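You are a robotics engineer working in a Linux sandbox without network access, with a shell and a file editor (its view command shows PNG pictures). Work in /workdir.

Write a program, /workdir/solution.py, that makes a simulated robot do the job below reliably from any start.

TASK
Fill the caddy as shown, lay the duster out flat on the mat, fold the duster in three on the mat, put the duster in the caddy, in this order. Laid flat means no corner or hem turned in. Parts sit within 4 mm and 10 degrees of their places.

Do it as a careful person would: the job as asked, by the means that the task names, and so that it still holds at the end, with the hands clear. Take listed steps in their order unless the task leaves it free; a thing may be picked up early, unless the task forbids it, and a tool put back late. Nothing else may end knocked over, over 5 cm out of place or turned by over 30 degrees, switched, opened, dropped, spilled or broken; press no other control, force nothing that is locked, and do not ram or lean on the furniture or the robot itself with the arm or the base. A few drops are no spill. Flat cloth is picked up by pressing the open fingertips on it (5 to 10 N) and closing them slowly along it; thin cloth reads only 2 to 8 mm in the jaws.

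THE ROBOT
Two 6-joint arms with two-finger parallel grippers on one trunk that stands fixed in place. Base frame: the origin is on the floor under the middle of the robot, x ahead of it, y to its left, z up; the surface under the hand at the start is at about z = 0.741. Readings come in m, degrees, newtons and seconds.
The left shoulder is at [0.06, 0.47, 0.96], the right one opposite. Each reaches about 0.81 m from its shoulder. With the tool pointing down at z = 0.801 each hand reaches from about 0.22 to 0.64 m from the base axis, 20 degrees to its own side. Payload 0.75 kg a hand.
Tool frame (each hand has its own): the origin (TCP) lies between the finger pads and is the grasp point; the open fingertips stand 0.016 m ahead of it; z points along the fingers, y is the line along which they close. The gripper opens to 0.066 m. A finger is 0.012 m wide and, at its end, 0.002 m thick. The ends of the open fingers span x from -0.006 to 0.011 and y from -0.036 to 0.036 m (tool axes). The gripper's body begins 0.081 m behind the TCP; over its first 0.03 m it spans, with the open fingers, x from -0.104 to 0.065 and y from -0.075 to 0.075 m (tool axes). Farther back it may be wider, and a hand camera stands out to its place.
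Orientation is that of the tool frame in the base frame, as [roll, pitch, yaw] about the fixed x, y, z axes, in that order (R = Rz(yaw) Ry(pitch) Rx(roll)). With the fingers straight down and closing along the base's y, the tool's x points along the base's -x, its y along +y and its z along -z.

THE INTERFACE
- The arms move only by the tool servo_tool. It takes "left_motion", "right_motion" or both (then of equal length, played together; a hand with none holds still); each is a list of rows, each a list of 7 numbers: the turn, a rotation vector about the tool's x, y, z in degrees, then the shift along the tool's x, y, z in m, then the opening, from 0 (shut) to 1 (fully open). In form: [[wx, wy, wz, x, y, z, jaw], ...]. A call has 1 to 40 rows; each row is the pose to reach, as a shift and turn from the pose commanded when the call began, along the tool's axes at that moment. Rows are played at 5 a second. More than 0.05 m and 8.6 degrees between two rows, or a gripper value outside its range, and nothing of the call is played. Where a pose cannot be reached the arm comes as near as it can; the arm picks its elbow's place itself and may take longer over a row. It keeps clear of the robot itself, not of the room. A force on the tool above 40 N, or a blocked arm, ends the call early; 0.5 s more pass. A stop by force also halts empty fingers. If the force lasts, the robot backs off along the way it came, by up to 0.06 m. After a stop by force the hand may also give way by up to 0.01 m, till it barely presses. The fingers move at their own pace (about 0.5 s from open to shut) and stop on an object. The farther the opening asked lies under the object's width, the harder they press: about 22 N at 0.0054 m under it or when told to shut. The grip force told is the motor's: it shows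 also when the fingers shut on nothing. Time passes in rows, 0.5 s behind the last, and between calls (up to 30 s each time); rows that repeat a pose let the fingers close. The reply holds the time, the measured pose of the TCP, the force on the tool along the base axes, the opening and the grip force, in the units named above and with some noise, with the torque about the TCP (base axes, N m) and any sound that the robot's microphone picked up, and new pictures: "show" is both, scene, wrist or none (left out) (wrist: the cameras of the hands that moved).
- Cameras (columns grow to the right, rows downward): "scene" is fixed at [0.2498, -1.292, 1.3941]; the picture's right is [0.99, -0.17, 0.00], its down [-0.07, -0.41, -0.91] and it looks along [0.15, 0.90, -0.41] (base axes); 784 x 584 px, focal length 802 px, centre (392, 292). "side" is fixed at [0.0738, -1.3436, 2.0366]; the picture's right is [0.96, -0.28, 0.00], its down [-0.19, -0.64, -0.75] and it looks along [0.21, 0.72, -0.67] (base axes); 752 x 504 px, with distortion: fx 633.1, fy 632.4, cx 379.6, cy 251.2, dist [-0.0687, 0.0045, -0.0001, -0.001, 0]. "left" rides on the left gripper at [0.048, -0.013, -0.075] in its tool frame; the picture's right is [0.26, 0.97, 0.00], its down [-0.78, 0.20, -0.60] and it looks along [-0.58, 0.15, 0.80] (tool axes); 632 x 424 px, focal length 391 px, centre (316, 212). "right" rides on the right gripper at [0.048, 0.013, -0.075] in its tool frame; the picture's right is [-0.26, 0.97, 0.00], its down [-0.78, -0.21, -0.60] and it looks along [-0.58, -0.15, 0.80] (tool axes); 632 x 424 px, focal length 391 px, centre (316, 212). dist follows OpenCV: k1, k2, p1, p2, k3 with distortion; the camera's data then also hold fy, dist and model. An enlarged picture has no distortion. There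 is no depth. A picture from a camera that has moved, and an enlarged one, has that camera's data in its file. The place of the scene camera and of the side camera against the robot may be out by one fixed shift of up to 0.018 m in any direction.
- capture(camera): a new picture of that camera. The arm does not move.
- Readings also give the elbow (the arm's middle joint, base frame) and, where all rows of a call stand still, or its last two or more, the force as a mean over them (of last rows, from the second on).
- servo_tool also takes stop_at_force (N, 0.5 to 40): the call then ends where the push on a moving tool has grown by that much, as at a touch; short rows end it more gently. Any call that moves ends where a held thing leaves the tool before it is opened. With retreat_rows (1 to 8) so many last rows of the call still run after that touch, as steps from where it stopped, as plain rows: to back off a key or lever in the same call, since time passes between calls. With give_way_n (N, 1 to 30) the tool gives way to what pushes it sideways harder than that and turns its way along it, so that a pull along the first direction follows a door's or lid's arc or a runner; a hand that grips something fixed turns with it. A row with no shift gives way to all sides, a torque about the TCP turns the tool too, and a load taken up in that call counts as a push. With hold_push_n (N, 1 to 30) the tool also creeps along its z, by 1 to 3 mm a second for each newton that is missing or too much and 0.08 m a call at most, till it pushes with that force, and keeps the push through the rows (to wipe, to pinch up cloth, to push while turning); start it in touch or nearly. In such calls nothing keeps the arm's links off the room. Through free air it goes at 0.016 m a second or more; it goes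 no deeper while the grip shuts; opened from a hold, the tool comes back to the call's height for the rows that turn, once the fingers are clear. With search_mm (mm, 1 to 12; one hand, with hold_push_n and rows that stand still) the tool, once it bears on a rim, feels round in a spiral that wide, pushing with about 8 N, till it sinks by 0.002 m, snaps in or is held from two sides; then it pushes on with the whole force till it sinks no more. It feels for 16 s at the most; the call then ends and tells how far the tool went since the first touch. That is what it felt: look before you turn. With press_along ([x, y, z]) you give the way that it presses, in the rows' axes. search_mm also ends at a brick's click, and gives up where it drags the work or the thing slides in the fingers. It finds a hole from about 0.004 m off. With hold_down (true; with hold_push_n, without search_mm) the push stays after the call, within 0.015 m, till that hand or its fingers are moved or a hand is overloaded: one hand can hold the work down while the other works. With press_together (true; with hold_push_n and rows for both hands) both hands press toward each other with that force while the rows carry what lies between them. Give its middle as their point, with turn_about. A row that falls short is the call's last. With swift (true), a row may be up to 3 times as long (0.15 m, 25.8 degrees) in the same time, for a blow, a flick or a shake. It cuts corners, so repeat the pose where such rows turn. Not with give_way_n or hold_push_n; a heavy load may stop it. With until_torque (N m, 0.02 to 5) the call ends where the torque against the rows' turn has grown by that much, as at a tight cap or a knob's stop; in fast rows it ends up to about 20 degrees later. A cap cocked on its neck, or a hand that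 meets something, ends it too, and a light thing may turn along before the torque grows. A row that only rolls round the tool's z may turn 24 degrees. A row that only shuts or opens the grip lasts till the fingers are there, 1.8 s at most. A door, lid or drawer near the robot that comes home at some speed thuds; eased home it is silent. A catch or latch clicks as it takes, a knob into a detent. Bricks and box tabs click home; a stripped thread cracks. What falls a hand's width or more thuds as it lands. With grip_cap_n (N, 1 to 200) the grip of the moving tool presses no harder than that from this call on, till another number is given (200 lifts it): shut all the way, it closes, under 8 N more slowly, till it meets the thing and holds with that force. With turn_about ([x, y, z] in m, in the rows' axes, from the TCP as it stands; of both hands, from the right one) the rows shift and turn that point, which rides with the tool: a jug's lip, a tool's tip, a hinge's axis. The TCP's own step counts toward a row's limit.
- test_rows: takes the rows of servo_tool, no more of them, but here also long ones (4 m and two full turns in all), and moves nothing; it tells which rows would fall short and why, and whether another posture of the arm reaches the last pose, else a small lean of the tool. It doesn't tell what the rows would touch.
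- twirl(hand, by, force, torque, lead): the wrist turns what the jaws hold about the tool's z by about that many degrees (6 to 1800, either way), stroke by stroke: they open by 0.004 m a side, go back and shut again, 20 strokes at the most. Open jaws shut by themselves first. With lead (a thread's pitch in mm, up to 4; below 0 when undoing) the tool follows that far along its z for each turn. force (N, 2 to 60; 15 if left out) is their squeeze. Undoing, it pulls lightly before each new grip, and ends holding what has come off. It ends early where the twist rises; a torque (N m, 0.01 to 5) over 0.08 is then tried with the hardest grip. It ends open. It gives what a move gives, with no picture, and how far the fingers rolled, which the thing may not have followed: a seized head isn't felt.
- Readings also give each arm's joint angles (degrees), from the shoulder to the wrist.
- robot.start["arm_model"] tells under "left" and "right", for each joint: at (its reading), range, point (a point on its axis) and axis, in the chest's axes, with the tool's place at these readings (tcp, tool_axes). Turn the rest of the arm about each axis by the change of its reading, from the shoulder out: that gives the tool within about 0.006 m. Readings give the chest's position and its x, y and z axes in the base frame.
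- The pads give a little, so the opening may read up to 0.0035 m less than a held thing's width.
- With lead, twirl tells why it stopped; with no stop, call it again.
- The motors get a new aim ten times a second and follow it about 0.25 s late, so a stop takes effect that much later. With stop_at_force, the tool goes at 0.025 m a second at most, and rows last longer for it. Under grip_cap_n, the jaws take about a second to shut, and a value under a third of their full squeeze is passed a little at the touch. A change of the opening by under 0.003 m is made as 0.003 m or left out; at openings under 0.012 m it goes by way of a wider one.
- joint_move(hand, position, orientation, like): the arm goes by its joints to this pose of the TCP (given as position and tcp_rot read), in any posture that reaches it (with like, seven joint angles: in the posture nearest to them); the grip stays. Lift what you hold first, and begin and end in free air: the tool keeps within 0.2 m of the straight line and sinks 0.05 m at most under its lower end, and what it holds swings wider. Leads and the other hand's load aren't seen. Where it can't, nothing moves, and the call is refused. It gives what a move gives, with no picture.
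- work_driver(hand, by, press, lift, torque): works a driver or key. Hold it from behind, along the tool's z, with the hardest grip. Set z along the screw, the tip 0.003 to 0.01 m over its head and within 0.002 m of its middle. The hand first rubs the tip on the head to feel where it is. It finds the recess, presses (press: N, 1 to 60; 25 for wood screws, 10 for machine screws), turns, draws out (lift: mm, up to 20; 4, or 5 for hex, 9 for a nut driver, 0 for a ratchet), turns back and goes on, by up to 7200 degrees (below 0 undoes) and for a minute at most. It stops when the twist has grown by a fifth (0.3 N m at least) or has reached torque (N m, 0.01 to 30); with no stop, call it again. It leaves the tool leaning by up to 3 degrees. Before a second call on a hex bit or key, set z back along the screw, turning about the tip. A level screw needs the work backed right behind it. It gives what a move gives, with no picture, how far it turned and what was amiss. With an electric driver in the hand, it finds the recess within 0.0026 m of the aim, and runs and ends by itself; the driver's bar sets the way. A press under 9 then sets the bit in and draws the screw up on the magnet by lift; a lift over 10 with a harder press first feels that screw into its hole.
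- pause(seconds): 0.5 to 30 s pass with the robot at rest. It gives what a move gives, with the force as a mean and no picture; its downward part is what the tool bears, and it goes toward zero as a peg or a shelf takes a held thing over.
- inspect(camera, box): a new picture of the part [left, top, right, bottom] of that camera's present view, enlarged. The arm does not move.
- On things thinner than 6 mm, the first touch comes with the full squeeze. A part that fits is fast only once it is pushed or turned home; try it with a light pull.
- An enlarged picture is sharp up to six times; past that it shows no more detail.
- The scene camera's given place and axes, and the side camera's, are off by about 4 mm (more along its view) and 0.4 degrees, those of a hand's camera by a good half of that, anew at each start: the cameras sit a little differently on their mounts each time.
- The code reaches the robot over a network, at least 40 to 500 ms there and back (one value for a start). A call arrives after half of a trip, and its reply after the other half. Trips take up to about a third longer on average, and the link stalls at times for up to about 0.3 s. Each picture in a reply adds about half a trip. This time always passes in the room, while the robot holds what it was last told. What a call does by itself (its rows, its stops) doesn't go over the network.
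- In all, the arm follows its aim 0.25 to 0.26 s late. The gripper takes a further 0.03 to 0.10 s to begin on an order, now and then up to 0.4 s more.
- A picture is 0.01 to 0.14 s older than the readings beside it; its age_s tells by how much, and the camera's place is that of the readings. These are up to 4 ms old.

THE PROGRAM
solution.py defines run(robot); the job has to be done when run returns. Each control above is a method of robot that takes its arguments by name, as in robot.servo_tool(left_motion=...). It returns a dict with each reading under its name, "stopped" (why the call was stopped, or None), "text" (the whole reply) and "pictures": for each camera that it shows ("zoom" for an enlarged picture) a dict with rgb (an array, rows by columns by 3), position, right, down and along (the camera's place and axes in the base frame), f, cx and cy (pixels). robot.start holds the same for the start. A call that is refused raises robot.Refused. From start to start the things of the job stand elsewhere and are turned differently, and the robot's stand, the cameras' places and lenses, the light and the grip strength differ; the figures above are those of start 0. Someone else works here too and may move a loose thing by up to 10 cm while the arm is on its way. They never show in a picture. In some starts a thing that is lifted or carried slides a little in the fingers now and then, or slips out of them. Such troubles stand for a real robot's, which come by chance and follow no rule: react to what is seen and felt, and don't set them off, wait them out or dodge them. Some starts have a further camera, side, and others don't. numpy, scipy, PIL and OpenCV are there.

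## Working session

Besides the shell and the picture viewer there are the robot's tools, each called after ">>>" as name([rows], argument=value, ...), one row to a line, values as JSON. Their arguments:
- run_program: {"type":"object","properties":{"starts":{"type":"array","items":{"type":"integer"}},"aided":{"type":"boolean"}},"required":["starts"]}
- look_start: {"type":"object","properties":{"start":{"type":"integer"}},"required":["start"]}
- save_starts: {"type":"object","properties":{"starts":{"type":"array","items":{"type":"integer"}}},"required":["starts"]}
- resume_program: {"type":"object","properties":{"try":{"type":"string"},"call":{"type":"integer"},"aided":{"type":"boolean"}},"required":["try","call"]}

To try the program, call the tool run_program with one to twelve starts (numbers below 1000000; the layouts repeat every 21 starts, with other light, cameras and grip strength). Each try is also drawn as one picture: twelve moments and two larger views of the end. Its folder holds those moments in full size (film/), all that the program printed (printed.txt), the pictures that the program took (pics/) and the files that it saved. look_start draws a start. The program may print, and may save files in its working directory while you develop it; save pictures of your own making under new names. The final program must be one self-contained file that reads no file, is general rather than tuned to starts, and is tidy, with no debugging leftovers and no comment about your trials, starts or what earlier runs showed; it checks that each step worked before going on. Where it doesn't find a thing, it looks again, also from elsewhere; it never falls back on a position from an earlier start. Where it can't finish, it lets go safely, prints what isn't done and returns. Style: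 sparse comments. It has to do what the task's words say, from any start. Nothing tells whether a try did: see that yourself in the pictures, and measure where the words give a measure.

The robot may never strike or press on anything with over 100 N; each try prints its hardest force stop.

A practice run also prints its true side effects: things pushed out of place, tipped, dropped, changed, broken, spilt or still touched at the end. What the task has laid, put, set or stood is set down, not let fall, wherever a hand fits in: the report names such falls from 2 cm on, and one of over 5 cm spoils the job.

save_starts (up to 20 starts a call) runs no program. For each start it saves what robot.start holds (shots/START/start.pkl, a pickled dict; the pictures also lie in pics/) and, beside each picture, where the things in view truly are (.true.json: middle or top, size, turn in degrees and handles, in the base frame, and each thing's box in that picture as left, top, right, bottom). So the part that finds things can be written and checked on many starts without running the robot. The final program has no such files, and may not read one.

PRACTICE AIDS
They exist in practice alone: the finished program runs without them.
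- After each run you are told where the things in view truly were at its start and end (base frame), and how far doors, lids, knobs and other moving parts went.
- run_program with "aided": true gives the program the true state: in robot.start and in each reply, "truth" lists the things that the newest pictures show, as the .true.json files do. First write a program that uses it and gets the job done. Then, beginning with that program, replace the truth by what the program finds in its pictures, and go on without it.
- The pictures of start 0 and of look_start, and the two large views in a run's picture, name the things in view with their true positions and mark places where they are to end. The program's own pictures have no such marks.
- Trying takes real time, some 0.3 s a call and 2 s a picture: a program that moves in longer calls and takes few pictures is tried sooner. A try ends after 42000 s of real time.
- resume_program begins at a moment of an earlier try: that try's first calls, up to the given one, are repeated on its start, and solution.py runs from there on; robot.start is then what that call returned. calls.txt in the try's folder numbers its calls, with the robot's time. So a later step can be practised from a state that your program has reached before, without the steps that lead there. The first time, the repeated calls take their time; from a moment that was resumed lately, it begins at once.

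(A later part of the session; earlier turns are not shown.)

```bash
cd /workdir && cat build.sh && wc -l src/*.py exp/harness.py exp/parts1.py exp/e14.py && cat src/a_core.py
```

```text
cat src/a_core.py src/b_bench.py src/c_sight.py src/d_parts.py src/e_cloth.py exp/harness.py exp/parts1.py $1 > solution.py
  407 src/a_core.py
  246 src/b_bench.py
  219 src/c_sight.py
  426 src/d_parts.py
  297 src/e_cloth.py
   54 exp/harness.py
   26 exp/parts1.py
   19 exp/e14.py
 1694 total
"""Fill the care kit caddy, then spread, fold and stow the duster."""
import re
from functools import lru_cache
from itertools import product

import cv2
import numpy as np
from scipy import ndimage
from scipy.optimize import least_squares
from scipy.spatial import cKDTree
from scipy.spatial.transform import Rotation

BENCH = 0.740
MAT_TOP = BENCH + 0.003
BENCH_RGB = np.array([180.0, 170.0, 150.0])
MAT_RGB = np.array([80.0, 105.0, 85.0])
MAT_HALF = np.array([0.1847, 0.2497])
OPENING = 0.066
TIP = np.array([0.0035, 0.0, 0.016])
WRIST = 0.200
EASY_REACH = 0.562
FULL_REACH = 0.588
UP = np.array([0.0, 0.0, 1.0])
JOINTS = [0, 1, 3, 4, 5, 6]
# How far each joint gives per N m.
GIVE = np.radians([0.17, 0.17, 0.09, 0.43, 0.27, 0.54])


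class Failed(Exception):
    """A step could not be done."""


def unit(v):
    v = np.asarray(v, float)
    return v / (np.linalg.norm(v, axis=-1, keepdims=True) + 1e-12)


def norm(v):
    return float(np.linalg.norm(v))


def turn(vector):
    return cv2.Rodrigues(np.asarray(vector, float))[0]


def turn_of(matrix):
    return Rotation.from_matrix(matrix).as_rotvec()


def heading(degrees):
    return np.array([np.cos(np.radians(degrees)), np.sin(np.radians(degrees))])


def bearing(v):
    return float(np.degrees(np.arctan2(v[1], v[0])))


def wrap(degrees, period=360.0):
    return (degrees + period / 2) % period - period / 2


def at(xy, z):
    return np.array([xy[0], xy[1], z], float)


def planar(degrees):
    c, s = heading(degrees)
    return np.array([[c, -s], [s, c]])


def tool(facing, lean=0.0, toward=None):
    """Fingers down, closing across `facing`, along which the camera looks; they lean that way, or `toward`."""
    toward = facing if toward is None else toward
    return Rotation.from_euler("ZYZ", [toward, -lean, facing - toward], degrees=True).as_matrix() @ np.diag([-1.0, 1.0, -1.0])


class Arm:
    """One arm: its readings, what it was told, and the corrections that give its true pose."""

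    def __init__(self, name, start):
        model = start["arm_model"][name]
        chest = np.array(start["chest position"])
        self.name = name
        self.side = 1.0 if name == "left" else -1.0
        self.zero = np.radians(model["at"])[JOINTS]
        self.limits = np.radians(np.array(model["range"])[JOINTS] + [1, -1]).T
        self.limits[0, 2] = np.radians(16)
        self.points = np.array(model["point"])[JOINTS] + chest
        self.axes = unit(np.array(model["axis"])[JOINTS])
        self.home = np.array(model["tcp"]) + chest, Rotation.from_matrix(np.array(model["tool_axes"]).T).as_matrix()
        self.shoulder = self.points[1]
        self.offset = np.zeros(6)
        self.mount = np.zeros(6)
        self.read(start)
        self.jaw = 1.0
        # Per joint: the error of `told` and the friction against its usual size, with their covariance.
        self.play = np.tile([0.0, 1.0], (6, 1))
        self.doubt = np.tile(np.diag([0.0, 0.3 ** 2]), (6, 1, 1))
        self.resync()
        picture = start["pictures"][name]
        p, R = self.reading
        self.eye = R.T @ (picture["position"] - p), R.T @ axes_of(picture)

    def chain(self, q):
        R, t = np.eye(3), np.zeros(3)
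        axes, points = [], []
        for axis, point, angle in zip(self.axes, self.points, q - self.zero):
            axes.append(R @ axis)
            points.append(R @ point + t)
            step = turn(axis * angle)
            t = t + R @ (point - step @ point)
            R = R @ step
        return R @ self.home[0] + t, R @ self.home[1], np.array(axes), np.array(points)

    def forward(self, q):
        return self.chain(q)[:2]

    def jacobian(self, q):
        p, _, axes, points = self.chain(q)
        return np.vstack([np.cross(axes, p - points).T, axes.T])

    def inverse(self, p, R, q):
        q = np.array(q, float)
        for _ in range(40):
            p1, R1, axes, points = self.chain(q)
            error = np.r_[p - p1, turn_of(R @ R1.T)]
            if np.abs(error).max() < 2e-6:
                break
            J = np.vstack([np.cross(axes, p1 - points).T, axes.T])
            step = np.linalg.solve(J.T @ J + 1e-6 * np.eye(6), J.T @ error)
            q += step * min(1.0, 0.4 / np.abs(step).max())
            q[2] = max(q[2], np.radians(18))
        return q

    def read(self, reply):
        get = lambda key: np.array(reply[f"{self.name}_{key}"], float)
        self.reading = get("position"), Rotation.from_euler("xyz", get("tcp_rot"), degrees=True).as_matrix()
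        self.q = self.inverse(*self.reading, np.radians(get("joint angles"))[JOINTS])
        self.gap = float(get("finger_gap"))
        self.squeeze = float(get("gripper_force"))
        self.force = np.array(reply.get(f"{self.name}_mean force", get("wrist_force")), float)

    def resync(self):
        """Take the present pose as the commanded one, as the robot does after a stop."""
        self.told = self.reading
        self.aim_q = self.q.copy()
        self.slip = np.zeros(6)
        self.play[:, 0] = 0
        self.doubt[:, 0, :] = self.doubt[:, :, 0] = 0
        self.doubt[:, 0, 0] = np.radians(0.6) ** 2

    def drag(self, q):
        """The usual sag and friction of the joints, as angles."""
        p, R = self.forward(q)
        lever = max(norm((p - 0.12 * R[:, 2] - self.shoulder)[:2]), 0.3) - 0.35
        return np.radians([0, -4.2 * lever, 0, 0, 0, 0]), np.radians([0.14, 0.75 + 2.2 * lever, 0.45, 0.25, 0.35, 0.15])

    def learn(self):
        """Update the friction model from where a move through free air has ended."""
        sag, friction = self.drag(self.q)
        lag = self.inverse(*self.told, self.q) - self.q - sag
        for j in np.flatnonzero(np.abs(self.slip) > 0.99):
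            h = np.array([1.0, self.slip[j] * friction[j]])
            P = self.doubt[j] + np.diag([np.radians(0.12) ** 2, 0.03 ** 2])
            gain = P @ h / (h @ P @ h + np.radians(0.2) ** 2)
            self.play[j] += gain * np.clip(lag[j] - h @ self.play[j], -0.025, 0.025)
            self.doubt[j] = P - np.outer(gain, h @ P)
        self.play[:, 1] = np.clip(self.play[:, 1], 0.3, 2.2)

    @property
    def pose(self):
        return self.forward(self.q + self.offset)

    @property
    def aim(self):
        return self.forward(self.aim_q + self.offset)

    def within_limits(self, p, R):
        q = self.inverse(p, R, self.zero) - self.offset
        return np.abs(q - q.clip(*self.limits)).max() == 0

    def facing(self, xy):
        return bearing(np.asarray(xy)[:2] - self.shoulder[:2])

    def stretch(self, p, R):
        return norm(p - WRIST * R[:, 2] - self.shoulder)

    def lean_for(self, tips, facing, toward=None, least=0.0, most=38.0):
        """The smallest lean with which the fingertips reach all these points with ease, or just."""
        for lean in np.arange(least, most + 0.1, 1.0):
            R = tool(facing, lean, toward)
            stretch = max(self.stretch(tip - R @ TIP, R) for tip in tips)
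            if stretch <= EASY_REACH + (FULL_REACH - EASY_REACH) * min(lean / 38, 1) ** 2:
                return float(lean)
        return None

    def path(self, *stops, speed=0.18, spin=33.0, rows=None, rest=0):
        """Rows (place, axes, jaw) from the present aim through the stops; None keeps a value."""
        p0, R0 = self.aim
        jaw0, out = self.jaw, []
        for stop in stops:
            p, R, jaw = (tuple(stop) + (None, None))[:3]
            p = p0 if p is None else np.asarray(p, float)
            R = R0 if R is None else R
            jaw = jaw0 if jaw is None else jaw
            swing = self.swing(p0, R0, p, R)
            n = rows or int(np.ceil(max(1, 5 * norm(p - p0) / speed, 5 * swing[0] / spin)))
            for t in np.arange(1, n + 1) / n:
                out.append((p0 + (p - p0) * t, swing[1](t), jaw0 + (jaw - jaw0) * t))
            p0, R0, jaw0 = p, R, jaw
        return out + out[-1:] * rest

    def swing(self, p0, R0, p1, R1):
        """Angle and course of a turn that keeps the wrist's roll off its end stops."""
        f0, f1 = (bearing([R[1, 1], -R[0, 1]]) for R in (R0, R1))
        a0, a1 = self.facing(p0), self.facing(p1)
        yaw = np.radians(wrap(f1 - a1) - wrap(f0 - a0) + wrap(a1 - a0))
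        rest = turn_of(R0.T @ turn(-yaw * UP) @ R1)
        return np.degrees(np.hypot(yaw, norm(rest))), lambda t: turn(t * yaw * UP) @ R0 @ turn(t * rest)

    def commands(self, path, push=None):
        """Commanded poses for a path of true poses, with sag and friction made up for."""
        aim, slip, out = self.aim_q, self.slip, []
        for p, R, jaw in path:
            q = self.inverse(p, R, aim + self.offset) - self.offset
            if norm(self.forward(q + self.offset)[0] - p) > 0.004 or np.abs(q - aim).max() > 1.0:
                raise Failed(f"the {self.name} hand cannot reach {p.round(2)}")
            sag, friction = self.drag(q)
            slip = np.clip(slip + 3.0 * (q - aim) / friction, -1, 1)
            aim, told = q, q + sag + self.play[:, 0] + slip * friction * self.play[:, 1]
            if push:
                told = told + GIVE * (self.jacobian(q)[:3].T @ (-push * UP))
            out.append((self.forward(told.clip(*self.limits)), jaw, aim, slip))
        return out


def room(one, other):
    """The space left between two hands at these poses."""
    balls = np.array([[0.0, 0.0, -0.01], [-0.02, 0.0, -0.11], [0.0, 0.0, -0.19]])
    radii = np.array([0.03, 0.082, 0.06])
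    a, b = (pose[0] + balls @ pose[1].T for pose in (one, other))
    return float((np.linalg.norm(a[:, None] - b, axis=-1) - radii[:, None] - radii).min())


def axes_of(picture):
    return np.array([picture["right"], picture["down"], picture["along"]], float).T


def rough_gain(rgb):
    """Gains that give the pale parts of a picture the bench's share of red."""
    pixels = cv2.blur(np.asarray(rgb, np.float32), (5, 5))[::3, ::3].reshape(-1, 3)
    pale = pixels[(pixels.min(1) > 0.6 * np.percentile(pixels[:, 1], 90)) & (pixels.max(1) < 1.45 * pixels.min(1))]
    red = np.median(pale[:, 0] / pale[:, 1]) if len(pale) > 300 else BENCH_RGB[0] / BENCH_RGB[1]
    return np.array([BENCH_RGB[0] / BENCH_RGB[1] / red, 1.0, 1.0])


class View:
    """A picture with the corrected place of its camera."""

    def __init__(self, picture, gain, arm=None, shift=None):
        self.gain = np.float32(gain)
        self.rgb = np.asarray(picture["rgb"], np.float32) * self.gain
        self.f = np.array([picture["f"], picture.get("fy", picture["f"])], float)
        self.centre = np.array([picture["cx"], picture["cy"]], float) - 0.5
        if picture.get("dist") is not None:
            K = np.array([[self.f[0], 0, self.centre[0]], [0, self.f[1], self.centre[1]], [0, 0, 1]])
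            self.rgb = cv2.undistort(self.rgb, K, np.array(picture["dist"], float))
        self.given = np.array(picture["position"], float), axes_of(picture)
        self.c, self.C = self.given
        self.arm = arm.name if arm else None
        if arm:
            self.q, self.gap = arm.q.copy(), arm.gap
            self.read = arm.forward(self.q)
            self.correct(arm, arm.offset, arm.mount)
        elif shift is not None:
            self.move(shift)

    def correct(self, arm, offset, mount):
        p, R = self.tool = arm.forward(self.q + offset)
        swing = R @ self.read[1].T
        self.C = swing @ self.given[1] @ turn(mount[:3])
        self.c = p + swing @ (self.given[0] - self.read[0] + self.given[1] @ mount[3:])

    def move(self, shift):
        self.C, self.c = self.given[1] @ turn(shift[:3]), self.given[0] + shift[3:]

    def project(self, points):
        local = (np.asarray(points, float) - self.c) @ self.C
        return local[..., :2] / np.maximum(local[..., 2:], 1e-4) * self.f + self.centre

    def rays(self, pixels):
        flat = (np.asarray(pixels, float) - self.centre) / self.f
        return np.concatenate([flat, np.ones(flat.shape[:-1] + (1,))], -1) @ self.C.T

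    def onto(self, pixels, z):
        rays = self.rays(pixels)
        return self.c + rays * ((z - self.c[2]) / np.minimum(rays[..., 2:], -1e-3))

    def inside(self, pixels, margin=0):
        h, w = self.rgb.shape[:2]
        u, v = pixels[..., 0], pixels[..., 1]
        return (u >= margin) & (u <= w - 1 - margin) & (v >= margin) & (v <= h - 1 - margin)

    def sample(self, image, points, outside=0):
        """The image's values at a grid of points in the room."""
        uv = np.clip(self.project(points), -1e4, 1e4).astype(np.float32)
        return cv2.remap(image, uv[..., 0], uv[..., 1], cv2.INTER_LINEAR, borderValue=outside)


class Rig:
    """The robot, moved and seen in true coordinates."""

    def __init__(self, robot):
        self.robot = robot
        self.left, self.right = self.arms = [Arm(name, robot.start) for name in ("left", "right")]
        self.fixed = {name: np.zeros(6) for name in ("scene", "side") if name in robot.start["pictures"]}
        self.gain = {name: rough_gain(picture["rgb"]) for name, picture in robot.start["pictures"].items()}
        self.stopped = None

    def view(self, name, picture):
        if name in self.fixed:
            return View(picture, self.gain[name], shift=self.fixed[name])
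        return View(picture, self.gain[name], getattr(self, name))

    def look(self, name, box=None):
        if box is None:
            return self.view(name, self.robot.capture(camera=name)["pictures"][name])
        return self.view(name, self.robot.inspect(camera=name, box=[int(v) for v in box])["pictures"]["zoom"])

    def play(self, paths, push=None, touch=False):
        """Play {arm: rows}; returns False if the robot stopped early."""
        n = max(len(path) for path in paths.values())
        paths = {arm: path + path[-1:] * (n - len(path)) for arm, path in paths.items()}
        free = push is None and not touch
        push = push or {}
        rooms = [room(*poses) for poses in zip(*(paths.get(arm, [arm.aim] * n) for arm in self.arms))]
        if min(rooms) < min(0, room(self.left.aim, self.right.aim) - 0.005):
            raise Failed("the hands would meet")
        for _ in range(3):
            if self.send(self.subdivide({arm: arm.commands(path, push.get(arm)) for arm, path in paths.items()})):
                for arm in paths if free else ():
                    arm.learn()
                return True
            # With a straight elbow, friction alone can read as an overload: go on more slowly.
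            if not (free and "limit" in self.stopped and any(arm.q[2] < np.radians(60) for arm in paths)):
                break
            done = np.argmin(sum(np.array([norm(row[0] - arm.pose[0]) + 0.1 * norm(row[1] - arm.pose[1]) for row in path])
                                 for arm, path in paths.items()))
            paths = {arm: arm.path(*path[done:], rows=2) for arm, path in paths.items()}
        return False

    def send(self, plans):
        for first in range(0, len(next(iter(plans.values()))), 40):
            motions = {}
            for arm, plan in plans.items():
                p0, R0 = arm.told
                motions[arm.name + "_motion"] = [
                    np.r_[np.degrees(turn_of(R0.T @ R)), R0.T @ (p - p0), np.clip(jaw, 0, 1)].tolist()
                    for (p, R), jaw, _, _ in plan[first:first + 40]]
            reply = self.robot.servo_tool(**motions)
            for arm in self.arms:
                arm.read(reply)
            # A row that falls short ends the call and stays the commanded one.
            short = re.search(r"out of reach.*?row (\d+)", reply["text"])
            for arm, plan in plans.items():
                arm.told, arm.jaw, arm.aim_q, arm.slip = plan[first:first + (int(short[1]) if short else 40)][-1]
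                if reply["stopped"]:
                    arm.resync()
            self.stopped = reply["stopped"] or (short and short[0])
            if short: say('SHORT', reply["text"][short.start() - 11:].split('\n')[0])  #D
            if self.stopped:
                return False
        return True

    @staticmethod
    def subdivide(plans):
        """Split the rows that are too long for the robot."""
        out = {arm: [] for arm in plans}
        last = {arm: arm.told for arm in plans}
        for step in zip(*plans.values()):
            moves = [(row[0][0] - last[arm][0], turn_of(last[arm][1].T @ row[0][1])) for arm, row in zip(plans, step)]
            n = int(np.ceil(max(max(norm(d) / 0.048, np.degrees(norm(w)) / 8.3, 1) for d, w in moves)))
            for arm, row, (d, w) in zip(plans, step, moves):
                p, R = last[arm]
                out[arm] += [((p + d * k / n, R @ turn(w * k / n)),) + row[1:] for k in range(1, n + 1)]
                last[arm] = row[0]
        return out

    def move(self, arm, *stops, **options):
        return self.play({arm: arm.path(*stops, **options)})

    def settle(self, *arms, within=0.0015, tries=3):
        """Nudge the joints till the tools are where they were aimed."""
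        for _ in range(tries):
            plans = {}
            for arm in arms:
                if norm(arm.pose[0] - arm.aim[0]) > within:
                    error, told = arm.aim_q - arm.q, arm.inverse(*arm.told, arm.q)
                    slip = np.where(np.abs(error) > np.radians(0.12), np.sign(error), arm.slip)
                    told = told + error + 0.8 * (slip - arm.slip) * arm.drag(arm.q)[1] * arm.play[:, 1]
                    plans[arm] = [(arm.forward(told.clip(*arm.limits)), arm.jaw, arm.aim_q, slip)]
            if not plans or not self.send(self.subdivide(plans)):
                return
            for arm in plans:
                arm.learn()
```

```bash
cd /workdir && cat src/b_bench.py src/c_sight.py
```

```text
def blurred(rgb, sigma=1.0):
    return cv2.GaussianBlur(rgb.astype(np.float32), (0, 0), sigma)


def tidy(mask, close=0, open_=0):
    mask = mask.astype(np.uint8)
    for size, how in ((close, cv2.MORPH_CLOSE), (open_, cv2.MORPH_OPEN)):
        if size:
            mask = cv2.morphologyEx(mask, how, cv2.getStructuringElement(cv2.MORPH_ELLIPSE, (size, size)))
    return mask > 0


def largest(mask):
    labels, count = ndimage.label(mask)
    return labels == 1 + np.bincount(labels.ravel())[1:].argmax() if count else mask


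def is_green(image, least=0.035):
    r, g, b = np.moveaxis(image, -1, 0)
    return (g - r > least * (g + r + 10)) & (g > 0.88 * b) & (g > 30)


def grid(centre, half, step, z):
    """Points of a level grid; rows run along x, columns along y."""
    xs, ys = (centre[i] + np.arange(-half[i], half[i] + step / 2, step) for i in (0, 1))
    x, y = np.meshgrid(xs, ys, indexing="ij")
    return np.stack([x, y, np.full_like(x, z)], -1)


def rectangles(votes, points, half, yaws):
    """For each yaw, the most votes that a rectangle covers on a grid, and its x, y and yaw there."""
    step = points[1, 0, 0] - points[0, 0, 0]
    for yaw in yaws:
        local = grid((0, 0), [np.ceil(norm(half) / step) * step] * 2, step, 0)[..., :2] @ planar(yaw)
        kernel = (np.abs(local) <= half).all(-1).astype(np.float32)
        score = cv2.filter2D(np.float32(votes), -1, kernel / kernel.sum(), borderType=cv2.BORDER_CONSTANT)
        index = np.unravel_index(score.argmax(), score.shape)
        yield score[index], np.r_[points[index][:2], yaw]


def rough_mat(views):
    """Where a rectangle of the mat's size covers most green: x, y, yaw."""
    step = 0.005
    points = grid((0.5, 0.0), (0.45, 0.7), step, MAT_TOP)
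    votes = np.zeros(points.shape[:2], np.float32)
    for view in views:
        image = blurred(view.rgb, 2.0)
        green = is_green(image, 0.015)
        pale = (image[..., 0] > image[..., 1]) & (image[..., 0] > 90)
        votes += view.sample(green.astype(np.float32) - pale, points)
    cover, place = max(rectangles(votes, points, MAT_HALF, range(-20, 21, 4)), key=lambda fit: fit[0])
    return place if cover > 0.3 else None


def mat_border(view):
    """Pixels where the mat meets the bare bench, and pixels just outside them."""
    image = blurred(view.rgb)
    green = tidy(is_green(blurred(view.rgb, 1.5)), 5, 5)
    labels, count = ndimage.label(green)
    sizes = np.bincount(labels.ravel())
    green &= sizes[labels] > 0.3 * sizes[1:].max(initial=0)
    outlines = cv2.findContours(green.astype(np.uint8), cv2.RETR_EXTERNAL, cv2.CHAIN_APPROX_NONE)[0]
    if not outlines:
        return np.zeros((0, 2)), np.zeros((0, 2))
    pixels = np.vstack([outline[::5, 0] for outline in outlines])
    pixels = pixels[view.inside(pixels, 8)]
    dv, du = np.gradient(blurred(green, 4.0))
    normals = -unit(np.c_[du[pixels[:, 1], pixels[:, 0]], dv[pixels[:, 1], pixels[:, 0]]])
    steps = np.arange(-6, 6.1, 0.25)
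    line = pixels[:, None] + normals[:, None] * steps[:, None]
    profile = values(image, line)
    inner, outer = profile[:, :8].mean(1), profile[:, -8:].mean(1)
    bare = (outer[:, 0] > 1.3 * inner[:, 0]) & (outer[:, 2] > 0.62 * outer[:, 0]) & (outer[:, 1] > 0.8 * outer[:, 0])
    peak = np.gradient(profile[..., 0], axis=1)[:, 6:-6].argmax(1) + 6
    edge = pixels + normals * steps[peak, None]
    return edge[bare], (edge + 3 * normals)[bare]


def values(image, pixels):
    where = [pixels[..., 1], pixels[..., 0]]
    if image.ndim == 2:
        return ndimage.map_coordinates(image, where, order=1, mode="nearest")
    return np.stack([values(image[..., k], pixels) for k in range(image.shape[2])], -1)


class Fingertips:
    """The edges of the open fingertips in a hand's pictures; they tell how its camera sits."""

    # In the tool's axes, y from the pad outward: the finger on the camera's side, and the other.
    OUTLINES = np.array([[[13.45, 7.2, -4], [8.9, 0.05, 16], [-1.65, 0, 16], [-3.75, 0, -9]],
                         [[13.0, 7.3, -4], [8.55, 0.1, 16], [-1.8, 0.1, 16], [-7.0, 0.1, -9]]]) / 1000

    def __init__(self, arm, views):
        self.eye, self.view = arm.eye, views[0]
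        near = np.sign(arm.eye[0][1])
        self.corners = (self.OUTLINES + [0, OPENING / 2, 0]) * np.array([[[1, near, 1]], [[1, -near, 1]]])
        image = blurred(np.mean([view.rgb.mean(-1) for view in views], 0), 0.8)
        shade = np.log(image + 15)
        shifts = np.stack(np.meshgrid(*[np.arange(-45, 46, 1.5)] * 2), -1).reshape(-1, 1, 1, 2)
        steps = np.arange(-6, 6.01, 0.2)
        self.pixels = []
        for start, along, out in zip(*self.edges(np.zeros(6))):
            out = out[:, None] * np.sign(((start - start.mean(0) + along / 2) * out).sum(-1))[:, None, None]
            pixels = start[:, None] + along[:, None] * np.linspace(0.15, 0.85, 10)[:, None]
            contrast = values(shade, pixels + shifts + 3 * out) - values(shade, pixels + shifts - 3 * out)
            pixels = pixels + shifts[np.clip(contrast, -0.5, 0.5).sum((1, 2)).argmax()]
            profile = values(image, pixels[:, :, None] + out[:, :, None] * steps[:, None])
            peak = ndimage.gaussian_filter1d(profile, 4, order=1).argmax(-1)
            self.pixels.append(pixels + out * steps[peak, None])

    def edges(self, mount):
        c, C = self.eye
        local = (self.corners - c - C @ mount[3:]) @ C @ turn(mount[:3])
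        uv = local[..., :2] / local[..., 2:] * self.view.f + self.view.centre
        along = np.diff(uv, axis=1)
        return uv[:, :-1], along, unit(along[..., ::-1] * [1, -1])

    def misses(self, mount):
        start, _, out = self.edges(mount)
        return ((np.array(self.pixels) - start[:, :, None]) * out[:, :, None]).sum(-1).ravel()


class Survey:
    """Fits the mat's place, the joints' offsets and the cameras' mounts to the mat's border."""

    def __init__(self, rig, mat):
        self.rig, self.mat, self.sights, self.tips = rig, np.array(mat, float), [], []

    def add(self, view, source):
        edge, outer = mat_border(view)
        if len(edge) >= 15:
            self.sights.append((view, source, edge, outer))

    def sides(self, view, edge, outer):
        local = lambda pixels: (view.onto(pixels, MAT_TOP)[:, :2] - self.mat[:2]) @ planar(self.mat[2])
        here = local(edge)
        outward = local(outer) - here
        beyond = np.abs(here) - MAT_HALF
        cost = np.abs(beyond) + np.maximum(beyond[:, ::-1], 0) + 0.1 * (unit(outward) * np.sign(here) < 0.5)
        axis = cost.argmin(1)
        rows = np.arange(len(axis))
        keep = cost[rows, axis] < 0.08
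        return axis[keep], np.sign(here[rows, axis])[keep], edge[keep]

    def solve(self, scales=(15.0, 4.0, 1.0)):
        rig = self.rig
        names = list(rig.fixed)
        start = np.r_[self.mat[:2], np.radians(self.mat[2]),
                      np.ravel([np.r_[arm.offset, arm.mount] for arm in rig.arms]),
                      np.ravel([rig.fixed[name] for name in names]), np.zeros(6 * len(self.sights))]
        spread = np.r_[1, 1, 1, np.tile(np.r_[np.radians([1.2, 0.8, 0.9, 3, 1.5, 2.5]), [0.003] * 3, 0.0015, 0.0015, 0.003], 2),
                       np.tile([0.006] * 3 + [0.012] * 3, len(names))]
        first = len(spread)
        spread = np.r_[spread, np.full(6 * len(self.sights), np.radians(0.1))]
        prior = np.r_[start[:3], np.zeros(len(start) - 3)]

        def columns(i):
            source = self.sights[i][1]
            if source in names:
                return np.r_[0:3, 27 + 6 * names.index(source) + np.arange(6)]
            return np.r_[0:3, 3 + 12 * rig.arms.index(source) + np.arange(12), first + 6 * i + np.arange(6)]

        def misses(i, x, match=None):
            view, source = self.sights[i][:2]
            if source in names:
                view.move(x[3:])
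            else:
                view.correct(source, x[3:9] + x[15:], x[9:15])
            if match is None:
                return None
            axis, sign, edge = match
            points = view.onto(edge, MAT_TOP)
            local = (points[:, :2] - x[:2]) @ planar(np.degrees(x[2]))
            return (local[np.arange(len(axis)), axis] * sign - MAT_HALF[axis]) * 390 / np.linalg.norm(points - view.c, axis=1)

        def pull(own, misses, scale):
            r = misses(x[own])
            J = np.stack([misses(x[own] + 1e-5 * e) - r for e in np.eye(len(own))], 1) / 1e-5
            weight = 0.1 / scale ** 2 / (1 + (r / scale) ** 2)
            H[np.ix_(own, own)] += J.T @ (J * weight[:, None])
            g[own] += J.T @ (r * weight)
            self.misfit.append(np.median(np.abs(r)) if len(r) else np.inf)

        x = start
        for scale in np.repeat(scales, 4):
            H, g = np.diag(spread ** -2.0), (x - prior) / spread ** 2
            self.mat = np.r_[x[:2], np.degrees(x[2])]
            self.misfit = []
            for i, (view, _, edge, outer) in enumerate(self.sights):
                own = columns(i)
                misses(i, x[own])
                match = self.sides(view, edge, outer)
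                pull(own, lambda y: misses(i, y, match), scale)
            for k, tips in enumerate(self.tips):
                pull(9 + 12 * k + np.arange(6), tips.misses, 0.6 * scale)
            x = x - np.linalg.solve(H, g)
        self.mat = np.r_[x[:2], np.degrees(x[2])]
        for k, arm in enumerate(rig.arms):
            arm.offset, arm.mount = x[3 + 12 * k:9 + 12 * k], x[9 + 12 * k:15 + 12 * k]
        for k, name in enumerate(names):
            rig.fixed[name] = x[27 + 6 * k:33 + 6 * k]


def eye_pose(arm, eye, facing, lean, bank=0.0):
    """The tool's pose that puts the hand's camera at `eye`."""
    R = tool(facing, lean) @ turn([np.radians(bank), 0, 0])
    return np.asarray(eye, float) - R @ arm.eye[0], R


def survey_bench(rig):
    pictures = rig.robot.start["pictures"]
    views = {name: rig.view(name, picture) for name, picture in pictures.items()}
    mat = rough_mat(views.values())
    if mat is None:
        raise Failed("the mat was not found")
    survey = Survey(rig, mat)
    for name, view in views.items():
        survey.add(view, name if name in rig.fixed else getattr(rig, name))
    # Camera's place from the mat's near edge and from its middle line, height, facing, lean.
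    stations = [(0.04, 0.19, 0.40, 0, -18), (0.20, 0.33, 0.33, -65, -14), (0.00, 0.16, 0.24, -45, 2),
                (0.13, 0.15, 0.20, 75, -5), (0.12, 0.30, 0.20, -5, 8), (-0.01, 0.34, 0.30, -30, -10)]
    seen = {arm: [] for arm in rig.arms}
    for dx, dy, height, facing, lean in stations:
        paths = {}
        for arm in rig.arms:
            eye = np.array([mat[0] - MAT_HALF[0] + dx, mat[1] + arm.side * dy, BENCH + height + 0.04])
            p, R = eye_pose(arm, eye, arm.side * facing, lean)
            while arm.stretch(p, R) > 0.55:
                p[:2] += 0.01 * unit(arm.shoulder[:2] - p[:2])
            paths[arm] = arm.path((p, R), rest=1)
        rig.play(paths)
        for arm in rig.arms:
            seen[arm].append(rig.look(arm.name))
            survey.add(seen[arm][-1], arm)
    survey.tips = [Fingertips(arm, seen[arm]) for arm in rig.arms]
    survey.solve()
    cloth = grid(survey.mat, MAT_HALF - 0.02, 0.01, MAT_TOP)
    for arm in rig.arms:
        colours = np.vstack([view.sample(blurred(view.rgb, 2), cloth).reshape(-1, 3) for view in seen[arm] + [views[arm.name]]])
        balance = np.float32(MAT_RGB / np.median(colours[is_green(colours, 0.06)], 0))
        for view in seen[arm]:
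            view.rgb, view.gain = view.rgb * balance, view.gain * balance
        rig.gain[arm.name] = seen[arm][0].gain
    return survey.mat, seen


# Each material from shade to light, with the camera balanced on the mat.
PALETTE = {
    "bench": [(70, 64, 49), (130, 122, 103), (182, 173, 151), (235, 225, 200)],
    "mat": [(30, 42, 32), (60, 80, 65), (80, 105, 85), (115, 137, 119), (160, 178, 160)],
    "grey": [(8, 8, 8), (66, 67, 69), (150, 151, 150), (280, 280, 275)],
    "duster": [(60, 48, 14), (140, 118, 44), (199, 172, 60), (245, 215, 85), (200, 176, 88), (150, 129, 66)],
    "lid": [(26, 50, 37), (50, 84, 66), (67, 119, 93), (105, 160, 132), (94, 132, 114), (42, 68, 56)],
    "amber": [(45, 21, 6), (105, 58, 22), (140, 90, 55)],
    "dark": [(28, 19, 14), (54, 38, 29), (99, 74, 64), (135, 107, 97)],
    "tan": [(70, 51, 30), (124, 94, 60), (186, 148, 101), (290, 250, 178), (223, 190, 130), (160, 129, 80), (105, 80, 44)],
    "caddy": [(50, 31, 18), (115, 79, 50), (198, 143, 98), (260, 190, 133)],
}
# The corners of a finger in the tool's axes, y from the pad outward.
FINGER = np.array([[x, y, z] for xs, ys, z in (((-3, 10), (-1, 3), 17), ((-8, 15), (-1, 10), -4), ((-22, 24), (-1, 36), -60))
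                   for x in xs for y in ys]) / 1000


def tint(rgb):
    r, g, b = np.moveaxis(np.log(np.asarray(rgb, np.float32) + 8), -1, 0)
    return np.stack([r - g, 0.8 * (b - g), 0.3 * g], -1)


@lru_cache(4)
def colour_table(gain):
    """For every colour of a camera, how likely each material is; bright colours clip."""
    levels = np.arange(2, 256, 4)
    colours = tint(np.stack(np.meshgrid(levels, levels, levels, indexing="ij"), -1).reshape(-1, 3) * gain)
    weights = []
    for shades in map(np.array, PALETTE.values()):
        shades = np.vstack([np.geomspace(a, b, 10) for a, b in zip(shades, shades[1:])])
        distance = cKDTree(tint(np.minimum(shades, 254 * np.array(gain)))).query(colours)[0]
        weights.append((1 + (distance / 0.05) ** 2) ** -2.0)
    return dict(zip(PALETTE, np.float32(weights / (np.sum(weights, 0) + 0.01))))


def pick_up(image, pixels):
    pixels = np.clip(pixels, -1e4, 1e4).astype(np.float32)
    return cv2.remap(image, pixels[..., 0], pixels[..., 1], cv2.INTER_LINEAR)


class Sight:
    """A hand's view, sorted by material."""

    def __init__(self, view):
        self.view = view
        self.image = blurred(view.rgb, 0.7)
        index = np.clip(blurred(view.rgb, 1.0) / view.gain / 4, 0, 63).astype(np.int32)
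        self.index = index @ np.array([4096, 64, 1], np.int32)
        self.shade = np.log(self.image + 20)
        self.free = np.zeros(self.index.shape, np.float32)
        self.free[4:-4, 4:-4] = 1
        p, R = view.tool
        for side in (1, -1):
            self.hide(p + (FINGER + [0, view.gap / 2, 0]) * [1, side, 1] @ R.T)

    def hide(self, points):
        pixels = np.clip(self.view.project(points), -5e3, 5e3)
        cv2.fillConvexPoly(self.free, cv2.convexHull(pixels.round().astype(np.int32)), 0)

    def share(self, *materials):
        table = colour_table(tuple(self.view.gain))
        return sum(table[name] for name in materials)[self.index]

    def silhouette(self, points, count=48):
        """Points round the outline of a convex solid, and its outward normals in the picture."""
        pixels = self.view.project(points)
        hull = cv2.convexHull(pixels.astype(np.float32), returnPoints=False)[:, 0]
        hull = np.r_[hull, hull[0]]
        steps = np.diff(pixels[hull], axis=0)
        way = np.r_[0, np.cumsum(np.linalg.norm(steps, axis=1))]
        t = (np.arange(count) + 0.5) / count * way[-1]
        rim = np.stack([np.interp(t, way, points[hull, k]) for k in range(3)], 1)
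        return rim, unit(steps[np.clip(np.searchsorted(way, t) - 1, 0, len(steps) - 1)][:, ::-1] * [1, -1])

    def edges(self, rim, normals, shifts, reach, share=None):
        """For each shift of the rim: how much of it shows as an edge, and how much of it is in view."""
        pixels = self.view.project(rim + shifts[:, None])
        inner, outer = pixels - reach * normals, pixels + reach * normals
        free = pick_up(self.free, inner) * pick_up(self.free, outer)
        step = np.tanh(np.linalg.norm(pick_up(self.shade, inner) - pick_up(self.shade, outer), axis=-1) / 0.45)
        if share is not None:
            inner, outer = pick_up(share, inner - normals), pick_up(share, outer + normals)
            step = 0.5 * (step * (0.3 + 0.7 * inner) + inner - 1.6 * outer)
        return (step * free).mean(1), free.mean(1)


def drum(radius, *heights, centre=(0, 0)):
    return np.array([at(centre + radius * heading(a), z) for z in heights for a in range(0, 360, 10)])


def slab(half, *heights, centre=(0, 0)):
    return np.array([at(np.add(centre, np.multiply(half, s)), z) for z in heights for s in ((1, 1), (-1, 1), (-1, -1), (1, -1))])


def placed(points, place):
    """Points of a thing at x, y, z with a yaw and, if more follows, a turn about its own axes."""
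    axes = turn(np.radians(place[3]) * UP)
    return points @ (axes @ turn(place[4:]) if len(place) > 4 else axes).T + place[:3]


def refine(score, place, passes):
    """Grid search about a place; each pass gives the span and step of the shift, then of the yaw."""
    best = 0.0
    for span, step, swing, tick in passes:
        shifts = grid((0, 0), (span, span), step, 0).reshape(-1, 3)
        yaws = place[3] + np.arange(-swing, swing + tick / 2, tick)
        scores = np.array([score(np.r_[place[:3], yaw, place[4:]], shifts, step) for yaw in yaws])
        k, i = np.unravel_index(scores.argmax(), scores.shape)
        best, place = float(scores[k, i]), np.r_[place[:3] + shifts[i], yaws[k], place[4:]]
    return best, place


def reach_for(sight, place, step):
    return max(1.3, 1.2 * step * sight.view.f[0] / norm(place[:3] - sight.view.c))


class Part:
    """A part of the kit: its size, its looks as convex pieces, and its socket in the caddy."""

    def __init__(self, name, width, height, socket, pieces, length=None):
        self.name, self.width, self.height = name, width, height
        self.socket, self.pieces = np.array(socket), pieces
        self.round = length is None
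        self.half = np.array([length or width, width]) / 2
        self.solid = np.vstack([points for points, _ in pieces])

    def scorer(self, sights, sunk=0.0):
        shares = [[sight.share(*materials) for _, materials in self.pieces] for sight in sights]

        def score(place, shifts, step):
            found = seen = 0
            for sight, maps in zip(sights, shares):
                for (points, _), share in zip(self.pieces, maps):
                    rim, normals = sight.silhouette(placed(np.maximum(points, [-1, -1, sunk]), place))
                    shown, free = sight.edges(rim, normals, shifts, reach_for(sight, place, step), share)
                    found, seen = found + shown, seen + free
            return found / (seen + 0.2 * len(self.pieces))
        return score

    def candidates(self, sights, centre, half, z, count):
        """Places where the part's colours fill its volume."""
        step = 0.003
        points = grid(centre, half, step, z)
        fill = 1.0
        for solid, materials in self.pieces:
            found, seen = 0, 1
            for sight in sights:
                share = sight.share(*materials) * sight.free
                for height in np.linspace(solid[:, 2].min(), solid[:, 2].max(), 4):
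                    found = found + sight.view.sample(share, points + height * UP)
                    seen = seen + sight.view.sample(sight.free, points + height * UP)
            fill = fill * blurred(found / seen, 0.25 * self.width / step) ** (1 / len(self.pieces))
        peaks = (fill == ndimage.maximum_filter(fill, 7)) & (fill > 0.15)
        return [np.r_[p, 0] for p in points[peaks][np.argsort(-fill[peaks])[:count]]]

    def find(self, sights, centre, half, z):
        """The best place for the part within a patch of the bench, and how well it fits there."""
        score = self.scorer(sights)
        turns = (0, 0, 0) if self.round else (90, 10, 2)
        passes = [(0.012, 0.002, turns[0], 10), (0.003, 0.0006, turns[1], 2), (0.0008, 0.0002, turns[2], 0.5)]
        rough = [refine(score, place, passes[:1]) for place in self.candidates(sights, centre, half, z, 8)]
        fits = [refine(score, place, passes[1:]) for _, place in sorted(rough, key=lambda fit: -fit[0])[:3]]
        return max(fits, key=lambda fit: fit[0], default=(0.0, None))


PLAY = 0.0004
STICK = np.vstack([drum(0.008, 0.0, 0.046), drum(0.0056, 0.05)])
# In the leaflet's order.
PARTS = [
    Part("oil bottle", 0.030, 0.083, (0.118, 0.068),
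         [(drum(0.015, 0.0, 0.056), ("amber", "caddy")), (drum(0.010, 0.071, 0.083), ("grey",))]),
    Part("dark stick", 0.016, 0.050, (0.054, 0.068), [(STICK, ("dark",))]),
    Part("pale stick", 0.016, 0.050, (0.004, 0.068), [(STICK, ("tan",))]),
    Part("cork block", 0.024, 0.036, (-0.052, 0.068), [(slab((0.022, 0.012), 0.0, 0.036), ("tan",))], length=0.044),
    Part("beeswax tin", 0.046, 0.034, (-0.120, 0.068), [(drum(0.023, 0.023, 0.034), ("lid",))]),
]
CADDY_HALF = np.array([0.163, 0.102])
CADDY_TOP = BENCH + 0.030
TRAY, TRAY_HALF = np.array([0.0, -0.032]), np.array([0.156, 0.063])


def caddy_rims():
    """Points on the edges of the caddy's top, and the way across each."""
    loops = [slab(CADDY_HALF, 0), slab(TRAY_HALF, 0, centre=TRAY)]
    for part in PARTS:
        loops.append(drum(part.width / 2 + PLAY, 0, centre=part.socket) if part.round else slab(part.half[::-1] + PLAY, 0, centre=part.socket))
    points, across = [], []
    for loop in loops:
        for a, b in zip(loop, np.roll(loop, -1, 0)):
            count = 1 if len(loop) > 4 else int(np.clip(norm(b - a) / 0.004, 5, 30))
            points += [a + (b - a) * (k + 0.5) / count for k in range(count)]
            across += [np.cross(unit(b - a), UP)] * count
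    return np.array(points), np.array(across)


def caddy_scorer(sights):
    points, across = caddy_rims()

    def score(place, shifts, step):
        found = seen = 0
        rim, along = placed(points, place), placed(points + 0.001 * np.cross(across, UP), place)
        for sight in sights:
            normals = unit(sight.view.project(along) - sight.view.project(rim))[:, ::-1] * [1, -1]
            shown, free = sight.edges(rim, normals, shifts, reach_for(sight, place, step))
            found, seen = found + shown, seen + free
        return found / (seen + 0.05)
    return score


def find_caddy(sights, centre, half):
    step = 0.005
    points = grid(centre, np.add(half, 0.25), step, CADDY_TOP)
    votes = sum(sight.view.sample((sight.share("caddy") - 0.4) * sight.free, points) for sight in sights)
    score, fits = caddy_scorer(sights), []
    for _, (x, y, yaw) in sorted(rectangles(votes, points, CADDY_HALF, range(-60, 61, 5)), key=lambda fit: -fit[0])[:3]:
        fits.append(refine(score, np.r_[x, y, CADDY_TOP, yaw], [(0.03, 0.003, 3, 1.5), (0.004, 0.001, 1.5, 0.5), (0.001, 0.00025, 0.4, 0.1)]))
    return max(fits, key=lambda fit: fit[0])
```

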